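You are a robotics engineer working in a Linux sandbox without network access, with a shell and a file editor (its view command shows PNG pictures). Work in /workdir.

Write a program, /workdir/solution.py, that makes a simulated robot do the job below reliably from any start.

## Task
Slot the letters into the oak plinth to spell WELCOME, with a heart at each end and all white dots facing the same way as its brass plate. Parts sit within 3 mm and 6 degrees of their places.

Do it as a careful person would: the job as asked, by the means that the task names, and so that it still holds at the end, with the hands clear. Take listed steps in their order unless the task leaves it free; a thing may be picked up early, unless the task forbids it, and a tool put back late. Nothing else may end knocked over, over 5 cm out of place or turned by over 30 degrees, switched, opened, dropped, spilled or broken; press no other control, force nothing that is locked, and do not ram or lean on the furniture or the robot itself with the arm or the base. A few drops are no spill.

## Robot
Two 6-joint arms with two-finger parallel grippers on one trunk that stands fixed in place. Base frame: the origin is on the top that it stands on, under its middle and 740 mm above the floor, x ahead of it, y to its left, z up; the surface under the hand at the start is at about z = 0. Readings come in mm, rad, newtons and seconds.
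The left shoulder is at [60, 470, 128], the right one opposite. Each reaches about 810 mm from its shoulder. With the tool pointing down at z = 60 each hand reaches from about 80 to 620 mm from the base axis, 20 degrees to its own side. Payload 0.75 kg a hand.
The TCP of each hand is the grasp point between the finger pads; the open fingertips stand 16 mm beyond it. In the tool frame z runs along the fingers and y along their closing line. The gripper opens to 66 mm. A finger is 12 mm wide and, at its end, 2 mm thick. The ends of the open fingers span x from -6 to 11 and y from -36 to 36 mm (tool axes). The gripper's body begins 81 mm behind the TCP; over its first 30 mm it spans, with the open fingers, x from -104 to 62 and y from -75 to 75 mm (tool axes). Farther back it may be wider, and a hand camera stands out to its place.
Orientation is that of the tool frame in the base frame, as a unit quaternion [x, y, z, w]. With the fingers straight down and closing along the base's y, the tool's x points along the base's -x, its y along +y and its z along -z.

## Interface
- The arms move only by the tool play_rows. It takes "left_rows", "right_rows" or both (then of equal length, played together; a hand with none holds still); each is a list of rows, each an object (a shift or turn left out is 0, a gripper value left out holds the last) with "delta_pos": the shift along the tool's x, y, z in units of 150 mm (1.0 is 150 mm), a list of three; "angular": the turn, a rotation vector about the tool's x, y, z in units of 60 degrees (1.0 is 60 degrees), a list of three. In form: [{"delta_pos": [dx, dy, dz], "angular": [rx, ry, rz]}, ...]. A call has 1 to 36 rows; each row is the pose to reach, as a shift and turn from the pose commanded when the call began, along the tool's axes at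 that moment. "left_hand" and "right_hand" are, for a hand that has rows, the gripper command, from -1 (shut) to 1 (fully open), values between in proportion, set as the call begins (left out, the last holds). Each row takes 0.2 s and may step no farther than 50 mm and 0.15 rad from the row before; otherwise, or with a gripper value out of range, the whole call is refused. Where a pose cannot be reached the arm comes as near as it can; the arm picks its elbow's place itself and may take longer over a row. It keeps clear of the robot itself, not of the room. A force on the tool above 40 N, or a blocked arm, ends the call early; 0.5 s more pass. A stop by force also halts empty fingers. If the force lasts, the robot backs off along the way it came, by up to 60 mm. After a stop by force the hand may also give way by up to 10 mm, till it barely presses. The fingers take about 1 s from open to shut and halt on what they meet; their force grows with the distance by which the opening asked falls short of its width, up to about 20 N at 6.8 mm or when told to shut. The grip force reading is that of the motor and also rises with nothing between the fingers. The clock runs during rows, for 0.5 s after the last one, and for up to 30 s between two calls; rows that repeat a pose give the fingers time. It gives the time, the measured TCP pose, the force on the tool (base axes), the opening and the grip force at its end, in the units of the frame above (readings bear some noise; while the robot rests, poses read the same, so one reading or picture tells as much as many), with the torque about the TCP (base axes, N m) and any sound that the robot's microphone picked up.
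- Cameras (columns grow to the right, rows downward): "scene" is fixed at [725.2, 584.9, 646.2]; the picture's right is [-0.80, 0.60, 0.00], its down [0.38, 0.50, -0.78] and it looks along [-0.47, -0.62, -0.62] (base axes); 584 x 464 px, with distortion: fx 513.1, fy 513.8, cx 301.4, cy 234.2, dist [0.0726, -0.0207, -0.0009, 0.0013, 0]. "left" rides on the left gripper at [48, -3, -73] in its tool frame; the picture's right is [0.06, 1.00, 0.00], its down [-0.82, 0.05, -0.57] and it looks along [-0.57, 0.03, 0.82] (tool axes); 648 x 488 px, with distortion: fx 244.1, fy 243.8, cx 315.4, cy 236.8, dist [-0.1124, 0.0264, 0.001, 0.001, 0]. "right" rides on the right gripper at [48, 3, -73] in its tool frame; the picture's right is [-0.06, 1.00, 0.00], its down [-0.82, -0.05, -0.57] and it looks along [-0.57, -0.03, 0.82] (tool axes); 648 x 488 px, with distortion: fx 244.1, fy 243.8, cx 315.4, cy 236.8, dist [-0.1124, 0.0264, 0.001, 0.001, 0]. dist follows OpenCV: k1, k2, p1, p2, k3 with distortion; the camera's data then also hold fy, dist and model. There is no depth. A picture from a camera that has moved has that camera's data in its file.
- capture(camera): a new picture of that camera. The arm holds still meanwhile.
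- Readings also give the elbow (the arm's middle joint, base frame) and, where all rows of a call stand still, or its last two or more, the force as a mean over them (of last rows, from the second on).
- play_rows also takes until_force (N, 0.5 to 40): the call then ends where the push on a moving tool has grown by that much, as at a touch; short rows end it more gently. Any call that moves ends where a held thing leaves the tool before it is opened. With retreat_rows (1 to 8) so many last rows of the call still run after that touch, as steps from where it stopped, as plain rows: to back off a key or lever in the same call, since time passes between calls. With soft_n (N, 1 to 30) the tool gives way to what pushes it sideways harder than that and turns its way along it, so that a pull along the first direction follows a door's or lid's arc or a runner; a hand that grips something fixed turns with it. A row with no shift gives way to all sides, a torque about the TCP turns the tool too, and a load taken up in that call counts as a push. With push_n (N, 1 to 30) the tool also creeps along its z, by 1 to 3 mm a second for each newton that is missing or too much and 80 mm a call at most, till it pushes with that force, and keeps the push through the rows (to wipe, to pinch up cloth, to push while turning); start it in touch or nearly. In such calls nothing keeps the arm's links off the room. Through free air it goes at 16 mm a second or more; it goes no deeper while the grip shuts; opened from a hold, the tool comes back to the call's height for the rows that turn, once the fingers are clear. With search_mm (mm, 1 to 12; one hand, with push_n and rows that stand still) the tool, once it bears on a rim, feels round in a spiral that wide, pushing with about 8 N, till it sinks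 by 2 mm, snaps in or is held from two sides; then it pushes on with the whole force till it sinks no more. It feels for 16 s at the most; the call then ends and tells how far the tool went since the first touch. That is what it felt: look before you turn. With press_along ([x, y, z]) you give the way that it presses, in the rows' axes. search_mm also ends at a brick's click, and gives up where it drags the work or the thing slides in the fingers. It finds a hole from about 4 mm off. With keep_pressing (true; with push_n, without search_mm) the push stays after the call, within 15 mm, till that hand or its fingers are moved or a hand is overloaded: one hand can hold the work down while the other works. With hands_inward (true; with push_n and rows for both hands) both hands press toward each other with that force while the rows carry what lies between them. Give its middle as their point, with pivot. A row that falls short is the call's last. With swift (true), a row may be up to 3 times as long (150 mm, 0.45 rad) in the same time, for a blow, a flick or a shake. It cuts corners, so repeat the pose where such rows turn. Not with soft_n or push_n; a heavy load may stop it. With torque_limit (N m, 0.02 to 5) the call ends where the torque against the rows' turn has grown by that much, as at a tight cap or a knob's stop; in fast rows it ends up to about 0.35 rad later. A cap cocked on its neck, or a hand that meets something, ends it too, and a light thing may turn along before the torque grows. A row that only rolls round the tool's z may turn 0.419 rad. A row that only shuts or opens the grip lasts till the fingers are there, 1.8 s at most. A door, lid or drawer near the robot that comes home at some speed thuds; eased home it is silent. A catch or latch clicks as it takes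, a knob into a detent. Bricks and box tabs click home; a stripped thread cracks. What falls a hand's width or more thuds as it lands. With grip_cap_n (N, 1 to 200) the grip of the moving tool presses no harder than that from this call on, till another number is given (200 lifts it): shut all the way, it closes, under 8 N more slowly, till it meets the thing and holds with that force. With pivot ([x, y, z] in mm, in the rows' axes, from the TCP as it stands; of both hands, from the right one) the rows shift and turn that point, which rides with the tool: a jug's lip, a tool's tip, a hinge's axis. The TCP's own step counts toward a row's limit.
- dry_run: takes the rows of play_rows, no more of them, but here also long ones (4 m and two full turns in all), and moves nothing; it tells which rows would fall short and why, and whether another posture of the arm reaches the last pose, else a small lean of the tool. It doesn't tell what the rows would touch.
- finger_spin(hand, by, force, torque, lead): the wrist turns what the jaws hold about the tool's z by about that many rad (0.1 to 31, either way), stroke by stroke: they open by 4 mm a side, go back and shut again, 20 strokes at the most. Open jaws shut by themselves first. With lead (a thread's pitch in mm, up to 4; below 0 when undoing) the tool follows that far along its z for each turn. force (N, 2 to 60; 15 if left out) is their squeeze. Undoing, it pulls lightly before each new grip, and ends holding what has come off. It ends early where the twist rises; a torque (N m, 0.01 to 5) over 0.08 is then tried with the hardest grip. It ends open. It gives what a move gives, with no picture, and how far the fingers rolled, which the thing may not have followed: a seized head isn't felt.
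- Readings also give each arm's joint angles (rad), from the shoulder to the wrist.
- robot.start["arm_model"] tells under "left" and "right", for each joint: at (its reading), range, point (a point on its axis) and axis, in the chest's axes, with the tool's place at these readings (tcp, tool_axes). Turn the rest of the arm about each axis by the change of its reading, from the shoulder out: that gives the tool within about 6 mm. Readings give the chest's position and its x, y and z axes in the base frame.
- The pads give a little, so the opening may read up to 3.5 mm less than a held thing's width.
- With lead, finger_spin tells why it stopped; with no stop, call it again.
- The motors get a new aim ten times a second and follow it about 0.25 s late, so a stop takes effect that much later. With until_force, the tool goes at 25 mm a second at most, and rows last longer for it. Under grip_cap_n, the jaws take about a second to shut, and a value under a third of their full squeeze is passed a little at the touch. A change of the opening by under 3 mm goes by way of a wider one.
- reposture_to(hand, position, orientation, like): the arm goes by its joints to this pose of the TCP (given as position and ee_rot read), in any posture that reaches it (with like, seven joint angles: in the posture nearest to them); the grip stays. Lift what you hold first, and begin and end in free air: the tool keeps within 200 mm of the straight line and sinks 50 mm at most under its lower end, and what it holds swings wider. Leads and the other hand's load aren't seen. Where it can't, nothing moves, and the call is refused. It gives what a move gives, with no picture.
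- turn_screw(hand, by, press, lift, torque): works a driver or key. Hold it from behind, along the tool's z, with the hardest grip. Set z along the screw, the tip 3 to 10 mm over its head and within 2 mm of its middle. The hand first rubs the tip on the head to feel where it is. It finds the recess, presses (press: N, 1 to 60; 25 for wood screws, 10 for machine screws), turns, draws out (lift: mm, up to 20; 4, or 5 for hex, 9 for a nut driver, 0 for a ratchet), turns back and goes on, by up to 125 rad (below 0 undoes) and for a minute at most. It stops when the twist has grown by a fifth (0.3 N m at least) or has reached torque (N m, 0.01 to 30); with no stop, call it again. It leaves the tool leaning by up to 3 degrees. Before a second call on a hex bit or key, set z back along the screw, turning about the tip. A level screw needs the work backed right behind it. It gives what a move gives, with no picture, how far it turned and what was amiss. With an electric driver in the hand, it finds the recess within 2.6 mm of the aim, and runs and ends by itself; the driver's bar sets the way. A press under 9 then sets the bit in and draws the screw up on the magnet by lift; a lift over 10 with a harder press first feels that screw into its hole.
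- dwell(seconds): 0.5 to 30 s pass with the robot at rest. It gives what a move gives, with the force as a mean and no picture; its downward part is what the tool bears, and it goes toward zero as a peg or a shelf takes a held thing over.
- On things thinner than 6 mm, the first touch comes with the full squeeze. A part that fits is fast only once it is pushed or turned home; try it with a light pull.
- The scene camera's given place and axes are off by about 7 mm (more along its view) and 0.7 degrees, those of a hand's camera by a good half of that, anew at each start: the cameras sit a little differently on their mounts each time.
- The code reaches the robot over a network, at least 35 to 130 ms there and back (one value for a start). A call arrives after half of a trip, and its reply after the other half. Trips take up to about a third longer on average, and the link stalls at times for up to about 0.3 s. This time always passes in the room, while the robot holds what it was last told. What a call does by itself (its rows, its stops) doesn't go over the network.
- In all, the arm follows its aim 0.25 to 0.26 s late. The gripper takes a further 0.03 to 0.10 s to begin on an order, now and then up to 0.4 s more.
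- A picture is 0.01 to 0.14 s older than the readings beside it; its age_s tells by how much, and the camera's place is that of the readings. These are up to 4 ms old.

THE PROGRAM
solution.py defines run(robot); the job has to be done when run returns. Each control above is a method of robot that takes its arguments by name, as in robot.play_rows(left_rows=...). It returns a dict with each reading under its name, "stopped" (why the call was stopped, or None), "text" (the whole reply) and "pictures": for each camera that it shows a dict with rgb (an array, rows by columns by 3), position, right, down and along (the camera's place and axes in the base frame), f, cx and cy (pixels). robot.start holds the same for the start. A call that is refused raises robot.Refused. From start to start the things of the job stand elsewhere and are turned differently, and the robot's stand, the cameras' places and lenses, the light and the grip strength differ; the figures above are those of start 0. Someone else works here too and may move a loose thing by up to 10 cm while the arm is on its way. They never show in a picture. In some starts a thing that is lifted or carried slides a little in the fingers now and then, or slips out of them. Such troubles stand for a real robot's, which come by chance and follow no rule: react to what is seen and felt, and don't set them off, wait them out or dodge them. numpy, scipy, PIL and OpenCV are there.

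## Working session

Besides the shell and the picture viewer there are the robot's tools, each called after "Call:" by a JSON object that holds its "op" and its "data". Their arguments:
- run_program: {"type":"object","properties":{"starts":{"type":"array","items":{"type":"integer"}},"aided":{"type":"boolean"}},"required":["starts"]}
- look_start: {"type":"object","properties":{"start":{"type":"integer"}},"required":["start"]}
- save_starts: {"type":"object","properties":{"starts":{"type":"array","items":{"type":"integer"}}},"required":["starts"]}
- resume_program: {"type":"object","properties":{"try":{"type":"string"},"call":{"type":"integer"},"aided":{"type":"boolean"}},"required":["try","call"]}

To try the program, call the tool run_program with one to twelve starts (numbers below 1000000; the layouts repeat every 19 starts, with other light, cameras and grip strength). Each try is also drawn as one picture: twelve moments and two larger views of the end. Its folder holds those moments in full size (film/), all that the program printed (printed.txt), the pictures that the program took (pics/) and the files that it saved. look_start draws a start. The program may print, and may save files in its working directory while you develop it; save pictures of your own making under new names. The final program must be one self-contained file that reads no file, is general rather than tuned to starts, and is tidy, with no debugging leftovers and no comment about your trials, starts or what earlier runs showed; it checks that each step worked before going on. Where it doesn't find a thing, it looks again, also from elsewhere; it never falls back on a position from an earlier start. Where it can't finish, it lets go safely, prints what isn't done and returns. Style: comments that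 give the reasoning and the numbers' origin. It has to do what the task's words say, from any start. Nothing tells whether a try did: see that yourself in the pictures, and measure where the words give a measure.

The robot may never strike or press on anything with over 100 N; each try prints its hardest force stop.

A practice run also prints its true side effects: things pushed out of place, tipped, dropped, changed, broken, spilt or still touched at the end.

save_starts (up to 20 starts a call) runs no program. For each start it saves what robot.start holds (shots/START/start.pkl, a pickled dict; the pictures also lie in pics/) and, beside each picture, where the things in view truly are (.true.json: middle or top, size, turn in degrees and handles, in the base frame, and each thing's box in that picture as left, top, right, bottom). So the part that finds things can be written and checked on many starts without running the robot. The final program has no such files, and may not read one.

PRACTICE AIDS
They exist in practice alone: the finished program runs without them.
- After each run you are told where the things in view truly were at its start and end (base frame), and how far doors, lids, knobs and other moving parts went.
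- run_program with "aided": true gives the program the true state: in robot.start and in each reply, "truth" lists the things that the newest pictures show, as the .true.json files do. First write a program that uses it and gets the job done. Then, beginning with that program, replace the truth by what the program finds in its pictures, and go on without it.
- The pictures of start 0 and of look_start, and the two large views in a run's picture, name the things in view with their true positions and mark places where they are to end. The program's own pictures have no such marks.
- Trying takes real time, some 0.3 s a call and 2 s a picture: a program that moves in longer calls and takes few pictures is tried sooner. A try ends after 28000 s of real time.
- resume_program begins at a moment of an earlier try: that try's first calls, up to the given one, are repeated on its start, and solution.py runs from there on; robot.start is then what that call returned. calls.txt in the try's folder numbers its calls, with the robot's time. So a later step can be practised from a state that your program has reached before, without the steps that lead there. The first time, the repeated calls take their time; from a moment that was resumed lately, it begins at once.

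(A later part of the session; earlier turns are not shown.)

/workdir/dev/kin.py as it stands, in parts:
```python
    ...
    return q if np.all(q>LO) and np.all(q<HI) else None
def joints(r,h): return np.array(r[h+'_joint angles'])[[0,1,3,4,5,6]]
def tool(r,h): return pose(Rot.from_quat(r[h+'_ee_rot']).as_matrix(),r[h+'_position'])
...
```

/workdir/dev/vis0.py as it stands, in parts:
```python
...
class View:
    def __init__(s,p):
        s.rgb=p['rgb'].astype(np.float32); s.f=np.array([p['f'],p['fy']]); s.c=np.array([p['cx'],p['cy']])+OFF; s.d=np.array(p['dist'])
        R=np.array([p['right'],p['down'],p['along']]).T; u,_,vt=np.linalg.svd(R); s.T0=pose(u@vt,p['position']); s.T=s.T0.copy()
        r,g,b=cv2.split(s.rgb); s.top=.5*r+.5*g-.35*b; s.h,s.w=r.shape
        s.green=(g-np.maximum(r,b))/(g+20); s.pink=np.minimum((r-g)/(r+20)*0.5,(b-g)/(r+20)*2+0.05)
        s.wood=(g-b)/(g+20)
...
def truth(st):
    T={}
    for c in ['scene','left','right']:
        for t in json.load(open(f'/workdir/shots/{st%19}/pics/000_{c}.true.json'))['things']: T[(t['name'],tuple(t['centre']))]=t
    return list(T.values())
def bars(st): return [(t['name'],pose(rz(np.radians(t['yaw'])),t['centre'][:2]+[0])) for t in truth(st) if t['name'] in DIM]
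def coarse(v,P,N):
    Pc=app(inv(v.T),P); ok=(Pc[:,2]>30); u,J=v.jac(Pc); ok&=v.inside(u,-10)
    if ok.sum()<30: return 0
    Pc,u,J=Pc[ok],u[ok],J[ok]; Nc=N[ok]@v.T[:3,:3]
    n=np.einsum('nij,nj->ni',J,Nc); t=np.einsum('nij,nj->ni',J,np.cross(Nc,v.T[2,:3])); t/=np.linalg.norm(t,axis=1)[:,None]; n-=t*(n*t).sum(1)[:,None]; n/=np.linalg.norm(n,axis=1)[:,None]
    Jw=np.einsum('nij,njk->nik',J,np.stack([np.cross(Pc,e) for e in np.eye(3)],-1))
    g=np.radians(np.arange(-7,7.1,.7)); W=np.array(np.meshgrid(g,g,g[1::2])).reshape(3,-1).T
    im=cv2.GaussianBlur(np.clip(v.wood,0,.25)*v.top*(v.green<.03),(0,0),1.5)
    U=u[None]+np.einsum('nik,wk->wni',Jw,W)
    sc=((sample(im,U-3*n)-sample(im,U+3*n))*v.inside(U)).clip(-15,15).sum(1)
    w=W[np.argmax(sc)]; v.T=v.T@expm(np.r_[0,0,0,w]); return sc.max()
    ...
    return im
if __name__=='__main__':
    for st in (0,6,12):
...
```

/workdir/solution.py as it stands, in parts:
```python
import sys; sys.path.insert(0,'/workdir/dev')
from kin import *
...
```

```bash
cd /workdir; mkdir -p src; cat > src/10_geometry.py <<'EOF'
import cv2
import numpy as np
from scipy import ndimage
from scipy.spatial.transform import Rotation

# ---------------------------------------------------------------------------
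# Rigid motions.  Lengths are in mm, angles in rad, poses are 4 x 4 matrices.
# ---------------------------------------------------------------------------

DEG = np.pi / 180
UP = np.array([0.0, 0.0, 1.0])


def rot_x(a):
    c, s = np.cos(a), np.sin(a)
    return np.array([[1.0, 0, 0], [0, c, -s], [0, s, c]])


def rot_y(a):
    c, s = np.cos(a), np.sin(a)
    return np.array([[c, 0, s], [0, 1.0, 0], [-s, 0, c]])


def rot_z(a):
    c, s = np.cos(a), np.sin(a)
    return np.array([[c, -s, 0], [s, c, 0], [0, 0, 1.0]])


def pose(rot=None, at=(0, 0, 0)):
    out = np.eye(4)
    if rot is not None:
        out[:3, :3] = rot
    out[:3, 3] = at
    return out


def inverse(t):
    return pose(t[:3, :3].T, -t[:3, :3].T @ t[:3, 3])


def apply(t, points):
    return points @ t[:3, :3].T + t[:3, 3]


def shifted(t, by):
    return pose(t[:3, :3], t[:3, 3] + by)


def from_twist(x):
    """The pose of a shift x[:3] and a rotation vector x[3:]."""
    return pose(cv2.Rodrigues(np.array(x[3:], float))[0], x[:3])


def to_twist(t):
    return np.r_[t[:3, 3], Rotation.from_matrix(t[:3, :3]).as_rotvec()]


def gap(a, b):
    """Distance and angle between two poses."""
    cos = (np.sum(a[:3, :3] * b[:3, :3]) - 1) / 2
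    return np.linalg.norm(a[:3, 3] - b[:3, 3]), np.arccos(np.clip(cos, -1, 1))


def between(a, b, share):
    return a @ from_twist(share * to_twist(inverse(a) @ b))


def adjoint(t):
    """Takes a small twist given in the frame t to the frame in which t is given."""
    rot = t[:3, :3]
    out = np.zeros((6, 6))
    out[:3, :3] = out[3:, 3:] = rot
    out[:3, 3:] = np.cross(t[:3, 3], rot.T).T
    return out


def unit(v):
    return v / np.maximum(np.linalg.norm(v, axis=-1, keepdims=True), 1e-9)


def heading(t):
    return np.arctan2(t[1, 0], t[0, 0])


def wrap(a):
    return (a + np.pi) % (2 * np.pi) - np.pi


EOF
cat > src/20_kinematics.py <<'EOF'
# ---------------------------------------------------------------------------
# Arm kinematics.  The lengths and limits are those of robot.start["arm_model"];
# its third joint is a dummy and is left out.  The left arm mirrors the right.
# ---------------------------------------------------------------------------

HANDS = ("right", "left")
MIRROR = {"right": 1.0, "left": -1.0}
SHOULDER = {"right": np.array([60.0, -470.0, 128.0]), "left": np.array([60.0, 470.0, 128.0])}
UPPER_ARM = np.array([59.55, 0.0, 300.0])
FOREARM = 300.0
WRIST_TO_TCP = 199.8
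JOINT_LOW = np.array([-3.054, -1.815, 0.035, -3.054, -1.832, -3.054])
JOINT_HIGH = np.array([3.054, 1.221, 3.106, 3.054, 2.199, 3.054])
REAL_JOINTS = [0, 1, 3, 4, 5, 6]


def other(hand):
    return HANDS[hand == "right"]


def chain(hand, q):
    """The tool's pose, and a point on each joint's axis and that axis."""
    side, shoulder = MIRROR[hand], SHOULDER[hand]
    waist = rot_z(side * q[0])
    upper = waist @ rot_y(q[1])
    elbow = shoulder + upper @ UPPER_ARM
    fore = upper @ rot_y(q[2])
    wrist = elbow + FOREARM * fore[:, 2]
    rolled = fore @ rot_z(side * q[3])
    bent = rolled @ rot_y(q[4])
    tool = pose(bent @ rot_z(side * q[5]), wrist + WRIST_TO_TCP * bent[:, 2])
    points = np.array([shoulder, shoulder, elbow, wrist, wrist, wrist])
    axes = np.array([side * UP, waist[:, 1], waist[:, 1], side * fore[:, 2], rolled[:, 1], side * bent[:, 2]])
    return tool, points, axes


def forward(hand, q):
    return chain(hand, q)[0]


def jacobian(hand, q):
    """The tool's pose, and its twist in its own axes for a turn of each joint."""
    tool, points, axes = chain(hand, q)
    rot = tool[:3, :3]
    return tool, np.c_[np.cross(axes, tool[:3, 3] - points) @ rot, axes @ rot].T


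def backward(hand, tool):
    """Joint angles for a tool pose, elbow up and wrist bent down; None if it is too far."""
    side = MIRROR[hand]
    wrist = tool[:3, 3] - WRIST_TO_TCP * tool[:3, 2] - SHOULDER[hand]
    upper, kink = np.linalg.norm(UPPER_ARM), np.arctan2(UPPER_ARM[0], UPPER_ARM[2])
    cos = (wrist @ wrist - upper ** 2 - FOREARM ** 2) / (2 * upper * FOREARM)
    if abs(cos) >= 1:
        return None
    fold = np.arccos(cos)
    waist = np.arctan2(wrist[1], wrist[0])
    lift = (np.arctan2(np.hypot(wrist[0], wrist[1]), wrist[2])
            - np.arctan2(FOREARM * np.sin(fold), upper + FOREARM * cos) - kink)
    rest = (rot_z(waist) @ rot_y(lift + fold + kink)).T @ tool[:3, :3]
    return np.array([side * waist, lift, fold + kink, side * np.arctan2(rest[1, 2], rest[0, 2]),
                     np.arccos(np.clip(rest[2, 2], -1, 1)), side * np.arctan2(rest[2, 1], -rest[2, 0])])


EOF
cat > src/40_view.py <<'EOF'
# ---------------------------------------------------------------------------
# Pictures
# ---------------------------------------------------------------------------

def sample(image, pixels):
    """Bilinear values of an image at an array of (column, row) pairs."""
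    flat = pixels.reshape(-1, 2).astype(np.float32)
    if not len(flat):
        return np.zeros(pixels.shape[:-1] + image.shape[2:], image.dtype)
    grid = np.resize(flat, (-(-len(flat) // 256), 256, 2))  # remap wants short sides
    values = cv2.remap(image, grid, None, cv2.INTER_LINEAR, borderMode=cv2.BORDER_REPLICATE)
    return values.reshape((-1,) + image.shape[2:])[:len(flat)].reshape(pixels.shape[:-1] + image.shape[2:])


def camera_pose(picture):
    u, _, vt = np.linalg.svd(np.array([picture["right"], picture["down"], picture["along"]]).T)
    return pose(u @ vt, picture["position"])


class View:
    """One picture, with its lens, its colour maps and the best known pose of its camera."""

    def __init__(self, camera, picture, joints=None, opening=None):
        self.camera, self.joints, self.opening = camera, joints, opening
        self.read = camera_pose(picture)
        self.pose = self.read
        self.slack = np.zeros(6)
        self.focal = np.array([picture["f"], picture.get("fy", picture["f"])])
        self.centre = np.array([picture["cx"], picture["cy"]])
        self.dist = np.array(picture.get("dist", np.zeros(5)), float)
        self.rgb = np.asarray(picture["rgb"], np.float32)
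        self.size = np.array(self.rgb.shape[1::-1])
        r, g, b = cv2.split(self.rgb)
        # Colour ratios hold in light and shade; the 20 keeps the grain of dark pixels out.
        self.green = (g - np.maximum(r, b)) / (g + 20)
        self.pink = np.minimum(0.5 * (r - g), 2 * (b - g) + 0.05 * r) / (r + 20)
        self.wood = (g - b) / (g + 20)
        # High on lit wood, low on the grey table and in the sockets.
        self.glow = 0.5 * (r + g) - 0.35 * b

    def lens(self, points):
        """Pixels of points that are given in the camera's frame."""
        z = np.maximum(points[..., 2], 1.0)
        x, y = points[..., 0] / z, points[..., 1] / z
        r2 = np.minimum(x * x + y * y, 4.0)  # the lens model ends outside the picture
        k1, k2, p1, p2, k3 = self.dist
        k = 1 + r2 * (k1 + r2 * (k2 + r2 * k3))
        bent = np.stack([x * k + 2 * p1 * x * y + p2 * (r2 + 2 * x * x),
                         y * k + p1 * (r2 + 2 * y * y) + 2 * p2 * x * y], -1)
        return bent * self.focal + self.centre

    def lens_slope(self, points):
        """Pixels, and their derivative by the points."""
        near = self.lens(points[:, None] + np.r_[np.zeros((1, 3)), 0.01 * np.eye(3)])
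        return near[:, 0], (near[:, 1:] - near[:, :1]).transpose(0, 2, 1) / 0.01

    def local(self, points):
        return (points - self.pose[:3, 3]) @ self.pose[:3, :3]

    def project(self, points):
        return self.lens(self.local(points))

    def inside(self, pixels, margin=2.0):
        return np.all((pixels > margin) & (pixels < self.size - 1 - margin), -1)

    def rays(self, pixels):
        """Unit directions, in the camera's frame, of pixels."""
        matrix = np.array([[self.focal[0], 0, self.centre[0]], [0, self.focal[1], self.centre[1]], [0, 0, 1]])
        flat = cv2.undistortPointsIter(np.array(pixels, float).reshape(-1, 1, 2), matrix, self.dist, None, None,
                                       (cv2.TERM_CRITERIA_COUNT, 20, 0)).reshape(-1, 2)
        return unit(np.c_[flat, np.ones(len(flat))])

    def edge_normals(self, points, along, outward):
        """Pixels of edge points (camera frame), the edges' outward normals there, and the pixels' slope."""
        pixels, slope = self.lens_slope(points)
        tangent = unit(np.einsum("nij,nj->ni", slope, along))
        normal = tangent[:, ::-1] * [1, -1]
        flip = np.einsum("ni,nij,nj->n", normal, slope, outward) < 0
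        normal[flip] *= -1
        return pixels, normal, slope


def find_steps(image, pixels, normals, reach):
    """Along each normal, the offset at which the image falls most steeply, and by how much it falls."""
    offsets = np.arange(-reach - 1, reach + 1.1, 0.5)
    line = pixels[:, None] + offsets[:, None] * normals[:, None]
    side = (normals[:, ::-1] * [1, -1])[:, None]
    profile = (sample(image, line) + sample(image, line + side) + sample(image, line - side)) / 3
    fall, offsets = profile[:, :-4] - profile[:, 4:], offsets[2:-2]
    peak = np.zeros(fall.shape, bool)
    peak[:, 1:-1] = (fall[:, 1:-1] >= fall[:, :-2]) & (fall[:, 1:-1] >= fall[:, 2:])
    # Of several steps the nearer is the likelier.
    best = np.argmax(peak * fall * np.exp(-0.5 * (offsets / reach) ** 2), 1).clip(1, len(offsets) - 2)
    rows = np.arange(len(pixels))
    a, b, c = fall[rows, best - 1], fall[rows, best], fall[rows, best + 1]
    fine = (0.5 * (a - c) / np.minimum(a - 2 * b + c, -1e-6)).clip(-1, 1)
    return offsets[best] + 0.5 * fine, b * peak[rows, best]


EOF
cat > src/50_map.py <<'EOF'
# ---------------------------------------------------------------------------
# The plinth and the two holders ("bars"), and the calibration that they give
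# ---------------------------------------------------------------------------

class Bar:
    """A wooden bar with a row of sockets.  Its x runs along it; its origin is on the table."""

    def __init__(self, size, count, pitch, mouth):
        self.size = np.array(size, float)
        self.top = self.size[2]
        self.sockets = (np.arange(count) - (count - 1) / 2) * pitch
        self.mouth = np.array(mouth)
        self.pose = None
        self.taken = set()
        # Points on the edges of the top face, with normals that lead off that face.
        rims = [self.outline(0.0, self.size[:2] / 2, 7.0, 1)]
        rims += [self.outline(x, self.mouth / 2, 7.0, -1) for x in self.sockets]
        self.points = np.concatenate([rim[0] for rim in rims])
        self.normals = np.concatenate([rim[1] for rim in rims])
        self.owner = np.concatenate([[k - 1] * len(rim[0]) for k, rim in enumerate(rims)])

    def outline(self, middle, half, spacing, sense):
        points, normals = [], []
        for axis in (0, 1):
            for sign in (1, -1):
                for s in np.linspace(3 - half[axis], half[axis] - 3, max(3, int(2 * half[axis] / spacing))):
                    point, normal = np.array([middle, 0, self.top]), np.zeros(3)
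                    point[axis] += s
                    point[1 - axis] += sign * half[1 - axis]
                    normal[1 - axis] = sign * sense
                    points.append(point)
                    normals.append(normal)
        return np.array(points), np.array(normals)

    def edges_in(self, view, margin):
        """The edge points that lie in the picture: their numbers, places in the camera's frame, pixels, normals."""
        relative = inverse(view.pose) @ self.pose
        points = apply(relative, self.points)
        keep = (points[:, 2] > 30) & view.inside(view.lens(points), margin) & ~np.isin(self.owner, list(self.taken))
        outward = self.normals[keep] @ relative[:3, :3].T
        pixels, normals, slope = view.edge_normals(points[keep], np.cross(outward, relative[:3, 2]), outward)
        return np.flatnonzero(keep), points[keep], pixels, normals, slope

    def match(self, view, reach):
        """Pairs the edge points with steps from lit wood to something darker that is not a part."""
        index, _, pixels, normals, _ = self.edges_in(view, reach + 3)
        offset, fall = find_steps(view.glow, pixels, normals, reach)
        found = pixels + offset[:, None] * normals
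        on, off = found - 2 * normals, found + 2 * normals
        good = ((fall > 8) & (sample(view.glow, on) > 70) & (sample(view.green, on) < 0.03)
                & ((sample(view.wood, on) > 0.03) | (sample(view.rgb, on)[:, 0] > 245))
                & (sample(view.green, off) < 0.05) & (sample(view.pink, off) < 0.08))
        return index[good], found[good], normals[good], offset[good]


def make_bars():
    """The plinth, then the holders: size, number of sockets, their pitch and mouth, as measured."""
    return [Bar((530, 72, 30), 9, 57.0, (29.6, 19.7)),
            Bar((390, 52, 20), 5, 80.0, (31.1, 20.6)),
            Bar((390, 52, 20), 5, 80.0, (31.1, 20.6))]


class Calibration:
    """Where the cameras, the hands and the bars truly are.

    An arm's readings are off mainly by a fixed amount in each joint, at its foot
    and in its camera's mount.  Those 18 numbers for each arm, the scene camera's
    error and the bars' places are fitted together to the bars' edges in all
    pictures, which leaves about 0.5 mm and 0.1 degrees.
    """

    FIRST = {"right": 0, "left": 18, "scene": 36}
    FIRST_BAR = 42
    # What a single picture may differ from that model by.
    SLACK = np.r_[[0.5] * 3, [0.12 * DEG] * 3]
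    # Neighbouring edge points err alike, so each counts as if it were this coarse (px).
    EDGE_NOISE = 1.2

    def __init__(self, start, bars):
        self.bars = bars
        self.x = np.zeros(self.FIRST_BAR + 3 * len(bars))
        self.mount = {}
        spread = np.zeros((len(self.x), len(self.x)))
        for hand, k in ((hand, self.FIRST[hand]) for hand in HANDS):
            tool, slope = jacobian(hand, np.array(start["arm_model"][hand]["at"])[REAL_JOINTS])
            self.mount[hand] = inverse(tool) @ camera_pose(start["pictures"][hand])
            # Joints, foot and mount: the task gives 2 to 6 degrees at the tool, 4 mm and 0.4 degrees at the mount.
            block = np.diag(np.r_[[2.5 * DEG] * 6, [6.0] * 3, [0.5 * DEG] * 3, [3.0] * 3, [0.35 * DEG] * 3])
            # The fingertips are off by millimetres only, so the foot makes up for the joints there.
            block[6:9, :6] = -tool[:3, :3] @ slope[:3] * 2.5 * DEG
            spread[k:k + 18, k:k + 18] = block
        spread[36:42, 36:42] = np.diag(np.r_[5.0, 5.0, 8.0, [0.6 * DEG] * 3])
        self.mean, self.cov = self.x.copy(), spread @ spread.T
        for k in range(len(bars)):
            self.loosen(k, 30.0)
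        self.fitted_cov = self.cov

    def bar_slice(self, k):
        return slice(self.FIRST_BAR + 3 * k, self.FIRST_BAR + 3 * k + 3)

    def loosen(self, k, by):
        """Bar k may have moved by so many mm, at its middle or at its ends."""
        s = self.bar_slice(k)
        self.cov[s, s] += np.diag([by, by, by / 200]) ** 2

    def put_bar(self, k, x, y, yaw):
        self.x[self.bar_slice(k)] = self.mean[self.bar_slice(k)] = x, y, yaw
        self.bars[k].pose = pose(rot_z(yaw), (x, y, 0))

    def foot(self, hand):
        k = self.FIRST[hand]
        return shifted(from_twist(self.x[k + 6:k + 12]), SHOULDER[hand]) @ pose(at=-SHOULDER[hand])

    def offsets(self, hand):
        return self.x[self.FIRST[hand]:self.FIRST[hand] + 6]

    def tool(self, hand, q):
        """The tool's true pose at the joint readings q."""
        return self.foot(hand) @ forward(hand, q + self.offsets(hand))

    def joints(self, hand, tool):
        """The joint readings at which the tool truly has this pose, or None."""
        q = backward(hand, inverse(self.foot(hand)) @ tool)
        return None if q is None else q - self.offsets(hand)

    def eye(self, hand):
        """The hand camera's true pose in the tool's frame."""
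        k = self.FIRST[hand]
        return from_twist(self.x[k + 12:k + 18]) @ self.mount[hand]

    def place(self, view):
        """Sets the view's pose; returns the camera's twist for a change of each fitted number."""
        k = self.FIRST[view.camera]
        slope = np.zeros((6, len(self.x)))
        if view.camera == "scene":
            camera = view.read @ from_twist(self.x[k:k + 6])
            slope[:, k:k + 6] = np.eye(6)
        else:
            hand = view.camera
            # The camera's own reading is finer than that of the joints.
            rest = inverse(forward(hand, view.joints) @ self.mount[hand]) @ view.read
            tool, by_joint = jacobian(hand, view.joints + self.offsets(hand))
            camera = self.foot(hand) @ tool @ self.eye(hand) @ rest
            from_tool = adjoint(inverse(self.eye(hand)))
            slope[:, k:k + 6] = from_tool @ by_joint
            slope[:, k + 6:k + 12] = adjoint(inverse(shifted(camera, -SHOULDER[hand] - self.x[k + 6:k + 9])))
            slope[:, k + 12:k + 18] = from_tool
        view.pose = camera @ from_twist(view.slack)
        return slope

    def doubt(self, view):
        """By how many pixels the bars may be off in this view."""
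        slope = self.place(view)
        cov = np.zeros((6, 6))
        for k, bar in enumerate(self.bars):
            relative = slope.copy()
            relative[:, self.bar_slice(k)] -= adjoint(inverse(shifted(view.pose, -bar.pose[:3, 3])))[:, [0, 1, 5]]
            cov += relative @ self.fitted_cov @ relative.T / len(self.bars)
        height = max(view.pose[2, 3], 100.0)
        return view.focal[0] * np.sqrt(np.trace(cov[:3, :3]) / height ** 2 + np.trace(cov[3:, 3:]))

    def swing(self, view, span):
        """Tries all turns of a hand about its fingertips up to span, and keeps the one that shows the bars best."""
        parts = [bar.edges_in(view, -10) for bar in self.bars]
        points, pixels, normals, slope = (np.concatenate([p[i] for p in parts]) for i in (1, 2, 3, 4))
        pivot = inverse(self.eye(view.camera))[:3, 3]
        flow = np.einsum("nij,njk->nik", slope, np.stack([np.cross(points - pivot, e) for e in np.eye(3)], -1))
        steps = np.arange(-span, span + 1e-6, 0.8 * DEG)
        turns = np.array(np.meshgrid(steps, steps, steps)).reshape(3, -1).T
        wood = cv2.GaussianBlur(view.glow * (view.green < 0.03) * (view.wood > -0.02), (0, 0), 2.0)
        moved = pixels[::2] + np.einsum("nik,wk->wni", flow[::2], turns)
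        step = sample(wood, moved - 3 * normals[::2]) - sample(wood, moved + 3 * normals[::2])
        turn = turns[np.argmax((step.clip(-40, 40) * view.inside(moved)).sum(1))]
        view.slack = to_twist(from_twist(view.slack) @ from_twist(np.r_[pivot, turn]) @ pose(at=-pivot))
        self.place(view)

    def fit(self, views, reaches):
        """Gauss-Newton over all numbers, with the edges sought anew within each of the reaches (px)."""
        prior = np.linalg.inv(self.cov)
        for reach in reaches:
            for view in views:
                self.place(view)
            matches = [[bar.match(view, reach) for bar in self.bars] for view in views]
            for _ in range(2):
                info, pull, own = prior.copy(), prior @ (self.mean - self.x), []
                for view, match in zip(views, matches):
                    h, g = self.normal_equations(view, match, reach)
                    # The view's own slack is solved for and dropped (Schur complement).
                    gain = np.linalg.solve(h[:6, :6], np.c_[h[:6, 6:], g[:6]])
                    info += h[6:, 6:] - h[6:, :6] @ gain[:, :-1]
                    pull += g[6:] - h[6:, :6] @ gain[:, -1]
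                    own.append(gain)
                step = np.linalg.solve(info, pull)
                self.x += step
                for view, gain in zip(views, own):
                    view.slack = view.slack + gain[:, -1] - gain[:, :-1] @ step
                for k, bar in enumerate(self.bars):
                    x, y, yaw = self.x[self.bar_slice(k)]
                    bar.pose = pose(rot_z(yaw), (x, y, 0))
        self.fitted_cov = np.linalg.inv(info)
        for view in views:
            self.place(view)

    def normal_equations(self, view, match, reach):
        slope = self.place(view)
        rows, misses = [], []
        for k, (bar, (index, found, normals, _)) in enumerate(zip(self.bars, match)):
            world = apply(bar.pose, bar.points[index])
            points = view.local(world)
            pixels, lens = view.lens_slope(points)
            across = np.einsum("ni,nij->nj", normals, lens)
            by_camera = np.c_[-across, np.cross(across, points)]
            by_all = by_camera @ slope
            across = across @ view.pose[:3, :3].T
            by_all[:, self.bar_slice(k)] = np.c_[across[:, :2], np.cross(world - bar.pose[:3, 3], across)[:, 2]]
            rows.append(np.c_[by_camera, by_all])
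            misses.append(np.sum((found - pixels) * normals, 1))
        rows, miss = np.concatenate(rows), np.concatenate(misses)
        weight = 1 / (1 + (3 * miss / reach) ** 2) ** 2 / self.EDGE_NOISE ** 2
        h, g = rows.T @ (rows * weight[:, None]), rows.T @ (weight * miss)
        h[:6, :6] += np.diag(self.SLACK ** -2)
        g[:6] -= view.slack * self.SLACK ** -2
        return h, g

    def commit(self):
        """What was fitted becomes the prior for later pictures."""
        self.mean, self.cov = self.x.copy(), (self.fitted_cov + self.fitted_cov.T) / 2

    def align(self, view):
        """Brings one new view into line with the bars, searching as widely as its doubt calls for."""
        doubt = self.doubt(view)
        if doubt > 5 and view.camera != "scene":
            self.swing(view, min(2.0 * doubt / view.focal[0], 9 * DEG))
        return (8, 8, 5, 3, 2) if doubt > 2.5 else (4, 2)

    def agreement(self, view):
        """For each bar, how many of its edge points are found where they should be, and how many are in the picture."""
        return [(int(np.sum(np.abs(bar.match(view, 3)[3]) < 1)), len(bar.edges_in(view, 6)[0])) for bar in self.bars]


EOF
cat > build.sh <<'EOF'
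#!/bin/bash
# build.sh        -> final solution.py ; build.sh dev -> with the logging hooks appended
cd /workdir; cat src/*.py > dev/sol.py
if [ "$1" = dev ]; then cat dev/sol.py dev/hooks.py > solution.py; elif [ "$1" = final ]; then cp dev/sol.py solution.py; fi
EOF
chmod +x build.sh; ./build.sh
cat > dev/cal1.py <<'EOF'
import sys,pickle,json,time; sys.path.insert(0,'/workdir/dev')
from sol import *
np.set_printoptions(linewidth=200,suppress=True,precision=2)
def truth(st):
    T={}
    for c in ['scene','left','right']:
        for t in json.load(open(f'/workdir/shots/{st%19}/pics/000_{c}.true.json'))['things']: T[(t['name'],tuple(t['centre']))]=t
    return list(T.values())
def load(run,st,verbose=False):
    D=pickle.load(open(f'/workdir/runs/{run}_start{st}/log.pkl','rb')); bars=make_bars(); cal=Calibration(D['start'],bars)
    tb=[t for t in truth(st) if 'dotted' not in t['name']]
    for k,t in enumerate(tb):
        cal.put_bar(k,*t['centre'][:2],t['yaw']*DEG); s=cal.bar_slice(k); cal.cov[s,s]=np.diag([.3,.3,.3*DEG])**2
    V=[]
    for e in D['log']:
        if e['kind']!='pic' or e['tag'].startswith('step'): continue
        c=e['c']; v=View(c,e['pic'],*(() if c=='scene' else (np.array(e['r'][c+'_joint angles'])[REAL_JOINTS],e['r'][c+'_opening']))); v.tag=e['tag']
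        d=cal.doubt(v); t=time.time(); cal.fit([v],cal.align(v)); cal.commit(); V.append(v)
        if verbose: print(c,v.tag,round(d,1),cal.agreement(v),v.slack[:3],v.slack[3:]/DEG,round(time.time()-t,2))
    x=cal.x.copy(); cal2=Calibration(D['start'],bars)
    for k,t in enumerate(tb):
        cal2.put_bar(k,*t['centre'][:2],t['yaw']*DEG); s=cal.bar_slice(k); cal2.cov[s,s]=np.diag([.3,.3,.3*DEG])**2
    cal2.x=x; cal2.fit(V,(3,2,2)); cal2.commit()
    return D,cal2,V
if __name__=='__main__':
  for run,st in (('004',0),('004',6),('004',12),('006',9),('006',10)):
    D,cal,V=load(run,st,st==9)
    for h in HANDS:
        k=cal.FIRST[h]; x=cal.x[k:k+18]; S=np.array([v.slack for v in V if v.camera==h]); print(st,h,x[:6]/DEG,x[6:9],x[9:12]/DEG,x[12:15],x[15:]/DEG,'slack',S[:,:3].std(0),S[:,3:].std(0)/DEG)
EOF
python3 dev/cal1.py | cut -c1-220
```

```text
0 right [-0.8   0.1   0.62  2.56  1.03  1.42] [ 6.55 -0.96 -0.61] [ 0.26 -0.56 -0.22] [ 2.04 -1.97 -4.  ] [ 0.21 -0.08  0.03] slack [0.13 0.11 0.1 ] [0.03 0.03 0.03]
0 left [ 1.07  0.26  0.22 -3.65 -1.97 -1.95] [-5.32 -3.37 -0.52] [ 0.35 -0.45 -0.04] [-3.93  0.66  1.39] [0.31 0.02 0.04] slack [0.15 0.13 0.14] [0.03 0.03 0.03]
6 right [ 0.96  0.26 -0.12 -2.87  0.43 -3.14] [ 0.9   2.55 -1.55] [-0.29 -0.5  -0.07] [-3.73 -1.88  4.13] [ 0.02  0.46 -0.06] slack [0.1  0.09 0.11] [0.02 0.02 0.03]
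6 left [-0.03 -0.3  -0.02  0.47  1.22  0.85] [ 3.93  0.69 -1.54] [-0.02  0.05  0.12] [ 0.67  3.09 -0.63] [ 0.17 -0.02 -0.02] slack [0.09 0.09 0.11] [0.02 0.02 0.03]
12 right [ 0.99  0.46  0.07 -2.43  1.57 -4.98] [ 5.25  1.4  -1.7 ] [-0.14 -0.74 -0.2 ] [2.26 1.98 1.05] [-0.41 -0.03 -0.1 ] slack [0.16 0.2  0.17] [0.04 0.04 0.05]
12 left [ 0.4  -0.24 -0.31 -1.02  1.94  0.09] [ 5.14 -1.31 -1.72] [0.22 0.19 0.15] [-0.96 -0.09 -1.23] [ 0.2   0.16 -0.  ] slack [0.15 0.1  0.14] [0.03 0.04 0.05]
right  34.8 [(186, 294), (177, 194), (143, 194)] [ 0.01  0.   -0.01] [-0.01  0.    0.  ] 0.21
right  5.8 [(207, 296), (25, 194), (106, 189)] [ 0.02 -0.04 -0.04] [-0.03 -0.    0.01] 0.05
right  4.1 [(223, 232), (170, 194), (63, 105)] [0.02 0.02 0.07] [ 0.03 -0.01 -0.03] 0.04
right  5.0 [(190, 198), (0, 0), (0, 0)] [-0.05 -0.06 -0.09] [-0.02  0.02 -0.02] 0.02
right  1.9 [(163, 163), (0, 0), (0, 0)] [ 0.05  0.02 -0.11] [-0.01  0.04 -0.  ] 0.01
right  1.7 [(258, 258), (20, 20), (52, 53)] [-0.09 -0.03 -0.08] [-0.04 -0.02 -0.02] 0.02
right  1.0 [(260, 296), (178, 194), (67, 150)] [ 0.06  0.07 -0.06] [-0.   -0.06  0.03] 0.02
right  1.3 [(114, 202), (0, 194), (119, 157)] [-0.34 -0.09  0.22] [ 0.01  0.03 -0.03] 0.02
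right  1.8 [(23, 23), (103, 103), (0, 0)] [-0.12 -0.14  0.02] [ 0.04 -0.01 -0.01] 0.01
right  1.4 [(38, 38), (125, 128), (0, 0)] [-0.08 -0.05 -0.06] [ 0.03  0.02 -0.02] 0.01
right dotted heart 2.2 [(0, 0), (0, 0), (159, 187)] [0.02 0.08 0.04] [ 0.03 -0.02  0.02] 0.01
right dotted heart 4.2 [(82, 296), (47, 103), (156, 185)] [-0.02  0.12  0.16] [ 0.01 -0.04  0.03] 0.04
right dotted ee letter 1.5 [(137, 204), (7, 7), (34, 48)] [-0.06  0.21 -0.18] [ 0.01 -0.02 -0.02] 0.02
right dotted ell letter 1.5 [(25, 47), (65, 159), (9, 10)] [-0.26  0.18  0.2 ] [-0.01  0.    0.02] 0.01
right dotted cee letter 1.2 [(262, 296), (74, 97), (0, 0)] [ 0.07 -0.05  0.2 ] [0.02 0.02 0.05] 0.02
right dotted em letter 3.2 [(75, 296), (80, 194), (48, 78)] [ 0.1  -0.1  -0.08] [-0.03  0.12  0.  ] 0.04
right dotted tee letter 1.3 [(0, 0), (11, 11), (140, 168)] [-0.05  0.06 -0.06] [ 0.03 -0.04  0.05] 0.01
right dotted tee letter 1.8 [(113, 248), (49, 53), (165, 194)] [0.08 0.08 0.12] [ 0.    0.05 -0.06] 0.02
left  32.3 [(198, 296), (118, 161), (127, 194)] [-0.   -0.    0.02] [-0. -0. -0.] 0.17
left  10.5 [(123, 172), (80, 113), (162, 194)] [-0.14 -0.03 -0.06] [-0.01 -0.03  0.01] 0.05
left  2.7 [(92, 296), (136, 148), (122, 194)] [-0.11 -0.03  0.15] [ 0.   -0.06  0.02] 0.03
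left  1.8 [(70, 296), (180, 194), (129, 194)] [-0.07 -0.09  0.03] [-0.02 -0.03  0.04] 0.02
left  4.8 [(168, 238), (80, 194), (61, 73)] [ 0.03 -0.06  0.  ] [0.01 0.02 0.01] 0.04
left  1.6 [(139, 296), (109, 117), (0, 0)] [-0.08 -0.04  0.04] [-0.01 -0.02  0.01] 0.02
left  1.4 [(296, 296), (157, 194), (128, 194)] [0.18 0.37 0.1 ] [-0.01  0.   -0.03] 0.02
left  1.3 [(189, 226), (47, 56), (104, 194)] [-0.25 -0.11  0.09] [ 0.03  0.05 -0.01] 0.02
left  1.5 [(49, 192), (108, 194), (7, 7)] [ 0.04  0.12 -0.06] [ 0.01 -0.01 -0.  ] 0.01
left  1.3 [(0, 0), (0, 0), (0, 0)] [0. 0. 0.] [0. 0. 0.] 0.01
left dotted double-you letter 3.5 [(100, 296), (95, 172), (66, 194)] [-0.09  0.11  0.06] [-0.02 -0.04 -0.01] 0.04
left dotted ee letter 2.9 [(157, 161), (34, 35), (0, 0)] [ 0.11 -0.16  0.13] [ 0.03 -0.02  0.05] 0.03
left dotted heart 1.8 [(274, 290), (143, 174), (0, 0)] [0.08 0.15 0.09] [ 0.   -0.03  0.04] 0.02
right grip 0.7 [(269, 296), (90, 107), (77, 82)] [ 0.1   0.09 -0.1 ] [-0.08 -0.01  0.01] 0.02
left grip 1.0 [(294, 295), (95, 112), (0, 0)] [0.13 0.   0.06] [-0.03 -0.01  0.05] 0.02
right grip 0.6 [(262, 296), (93, 107), (73, 76)] [ 0.07  0.1  -0.11] [-0.06 -0.    0.02] 0.02
left grip 0.9 [(295, 295), (92, 109), (0, 0)] [ 0.08 -0.01  0.05] [-0.02 -0.01  0.03] 0.02
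right grip 0.6 [(256, 296), (90, 107), (72, 76)] [ 0.03  0.15 -0.1 ] [-0.07 -0.01  0.02] 0.02
left grip 0.8 [(295, 295), (92, 108), (0, 0)] [-0.   -0.03  0.03] [ 0.02 -0.02  0.02] 0.01
right grip 0.6 [(248, 296), (88, 108), (76, 79)] [ 0.08  0.06 -0.13] [-0.04 -0.01  0.02] 0.01
left grip 0.8 [(295, 295), (93, 109), (0, 0)] [ 0.11 -0.   -0.02] [-0.01 -0.    0.02] 0.01
right grip 0.5 [(271, 296), (88, 107), (74, 76)] [ 0.04  0.13 -0.09] [-0.07 -0.    0.01] 0.01
left grip 0.7 [(295, 295), (91, 106), (0, 0)] [0.03 0.03 0.06] [-0.02 -0.02  0.02] 0.01
9 right [-1.28  0.24  0.09  3.5  -0.76  0.94] [-2.77 -2.27  0.67] [ 0.14 -0.4   0.09] [ 3.69 -2.06 -2.8 ] [-0.46 -0.42  0.02] slack [0.15 0.14 0.16] [0.04 0.04 0.02]
9 left [-0.29  0.06 -0.39  0.92  1.2  -1.72] [ 1.88  0.55 -1.24] [-0.09  0.07  0.05] [-1.99 -0.45  4.99] [-0.34 -0.05  0.03] slack [0.12 0.16 0.07] [0.02 0.03 0.03]
10 right [ 0.21 -0.01 -0.02 -0.83 -0.59 -2.86] [-2.44  0.51  0.05] [-0.01  0.01  0.07] [-4.44  2.7   1.9 ] [-0.13 -0.14 -0.06] slack [0.1  0.07 0.08] [0.03 0.02 0.02]
10 left [ 0.84  0.45  0.08 -2.76  0.12 -2.94] [ 0.59 -3.41  0.01] [ 0.13 -0.44  0.06] [ 3.56 -2.77  0.61] [ 0.32 -0.4   0.06] slack [0.08 0.11 0.1 ] [0.03 0.03 0.02]
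```

```bash
cd /workdir; cat > dev/rect.py <<'EOF'
from cal1 import *
R={}
allv=[]
for run,st in (('004',0),('004',6),('004',12),('006',9),('006',10)):
    D,cal,V=load(run,st); allv.append((st,cal,V))
    for t in truth(st):
        if 'dotted' not in t['name'] or t['tilt']: continue
        T=pose(rot_z(t['yaw']*DEG),t['centre'][:2]+[t['foot_top_z'][0] if 0 else t['centre'][2]-(31 if 'heart' in t['name'] else 40)])
        for v in V:
            if v.camera=='scene': continue
            c=apply(inverse(T),v.pose[:3,3])-[0,0,45]
            if c[1]>0: continue
            S=7; X,Z=np.meshgrid(np.arange(-32,32,1/S),np.arange(84,-3,-1/S)); 
            cor=v.project(apply(T,np.array([[-25,-9,0],[25,-9,0],[25,-9,80],[-25,-9,80.]])))
            if not v.inside(cor).all() or v.local(T[:3,3])[2]<20: continue
            area=cv2.contourArea(cor.astype(np.float32))
            if area<1500: continue
            im=sample(v.rgb,v.project(apply(T,np.stack([X,0*X-9,Z],-1))))
            dark=(im.max(2)<60).mean()
            R.setdefault(t['name'],[]).append((-area*(1-min(1,dark*4)),len(R.get(t['name'],[])),im))
pickle.dump(allv,open('/tmp/allv.pkl','wb'))
ims=[]
for n,L in R.items():
    L.sort(key=lambda a:a[:2]); im=np.ascontiguousarray(L[0][2][...,::-1].astype(np.uint8)); print(n,[int(l[0]) for l in L[:4]])
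    for x in range(-30,31,10): cv2.line(im,((x+32)*7,0),((x+32)*7,700),(255,0,0),1)
    for z in range(0,81,10): cv2.line(im,(0,(84-z)*7),(500,(84-z)*7),(255,0,0),1)
    ims.append(im)
cv2.imwrite('/workdir/v/a.png',np.vstack([np.hstack(ims[:4]),np.hstack(ims[4:8])]))
EOF
python3 dev/rect.py
```

```text
bash:  1398 Killed                     python3 dev/rect.py
```

View /workdir/v/a.png

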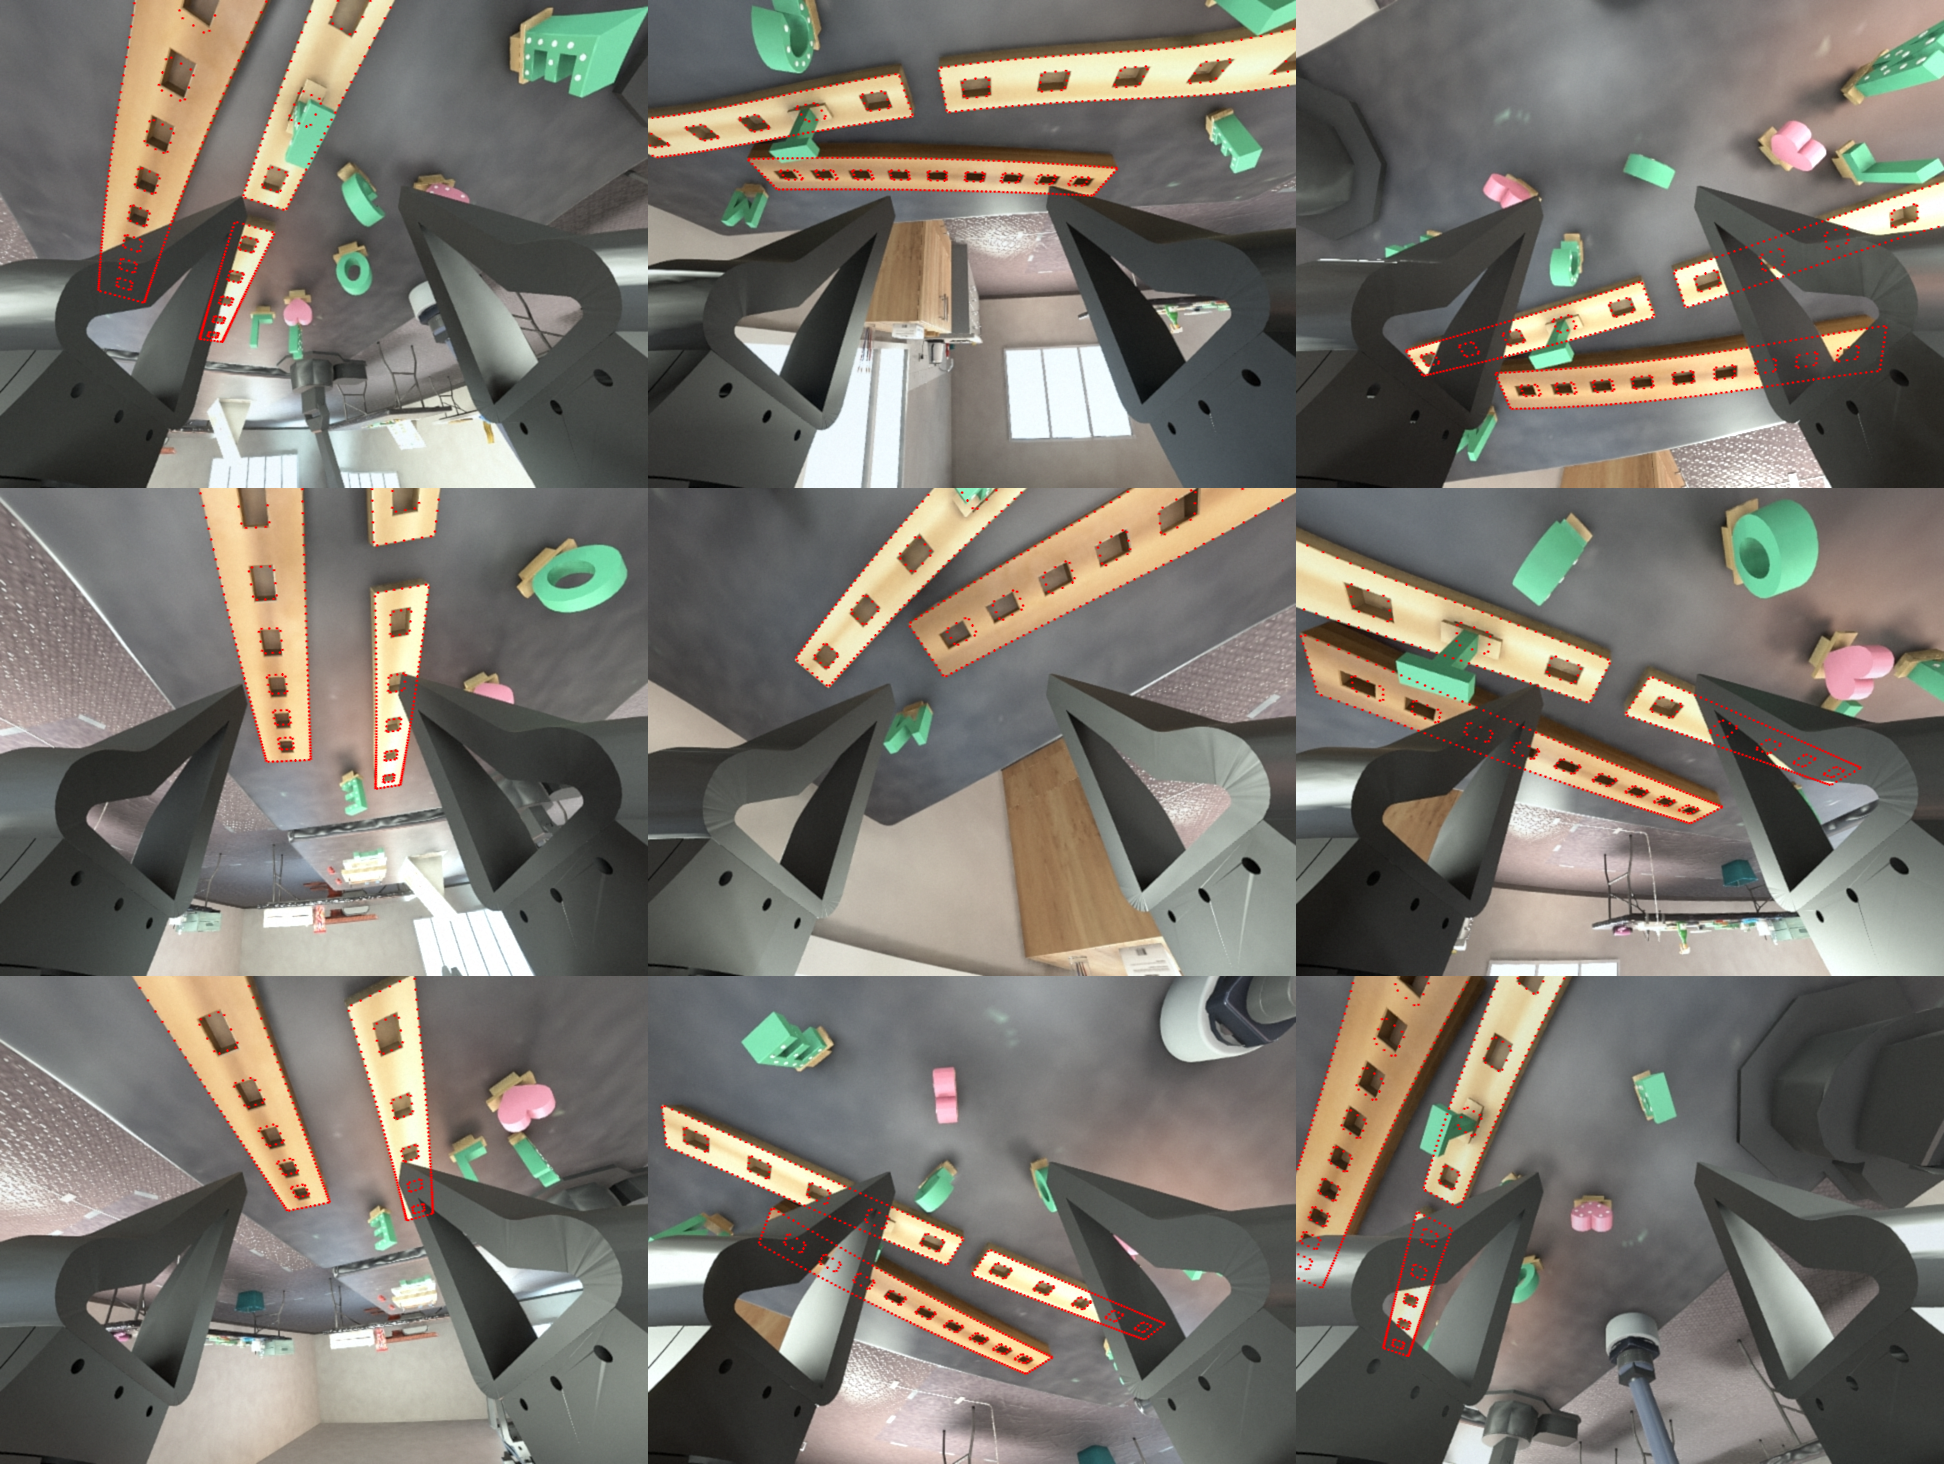

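```bash
cd /workdir; free -m; cat /sys/fs/cgroup/memory.max 2>/dev/null; df -h /workdir /tmp | cat; rm -f /tmp/allv.pkl; sed -i "s/; allv.append((st,cal,V))//; s/^pickle.dump(allv.*//; s/len(R.get(t\['name'\],\[\])),im))/len(R.get(t['name'],[])),im.astype(np.uint8)))/" dev/rect.py; python3 dev/rect.py
```

```text
               total        used        free      shared  buff/cache   available
Mem:            3984         261        3812          13          69        3723
Swap:              0           0           0
Filesystem      Size  Used Avail Use% Mounted on
/dev/vda        252G  3.1G   79G   4% /
/dev/vda        252G  3.1G   79G   4% /
dotted heart [-10136, -9325, -4207, -3934]
dotted ee letter [-10596, -7276, -5902, -4848]
dotted ell letter [-7073, -3955, -2723, -2145]
dotted cee letter [-4929, -2557, -2116, -2022]
dotted oh letter [-3679, -3504, -3254, -2953]
dotted double-you letter [-8542, -4732, -3024, -2285]
dotted tee letter [-9501, -4183, -3415, -1956]
dotted em letter [-3838, -3550, -722, 0]
```

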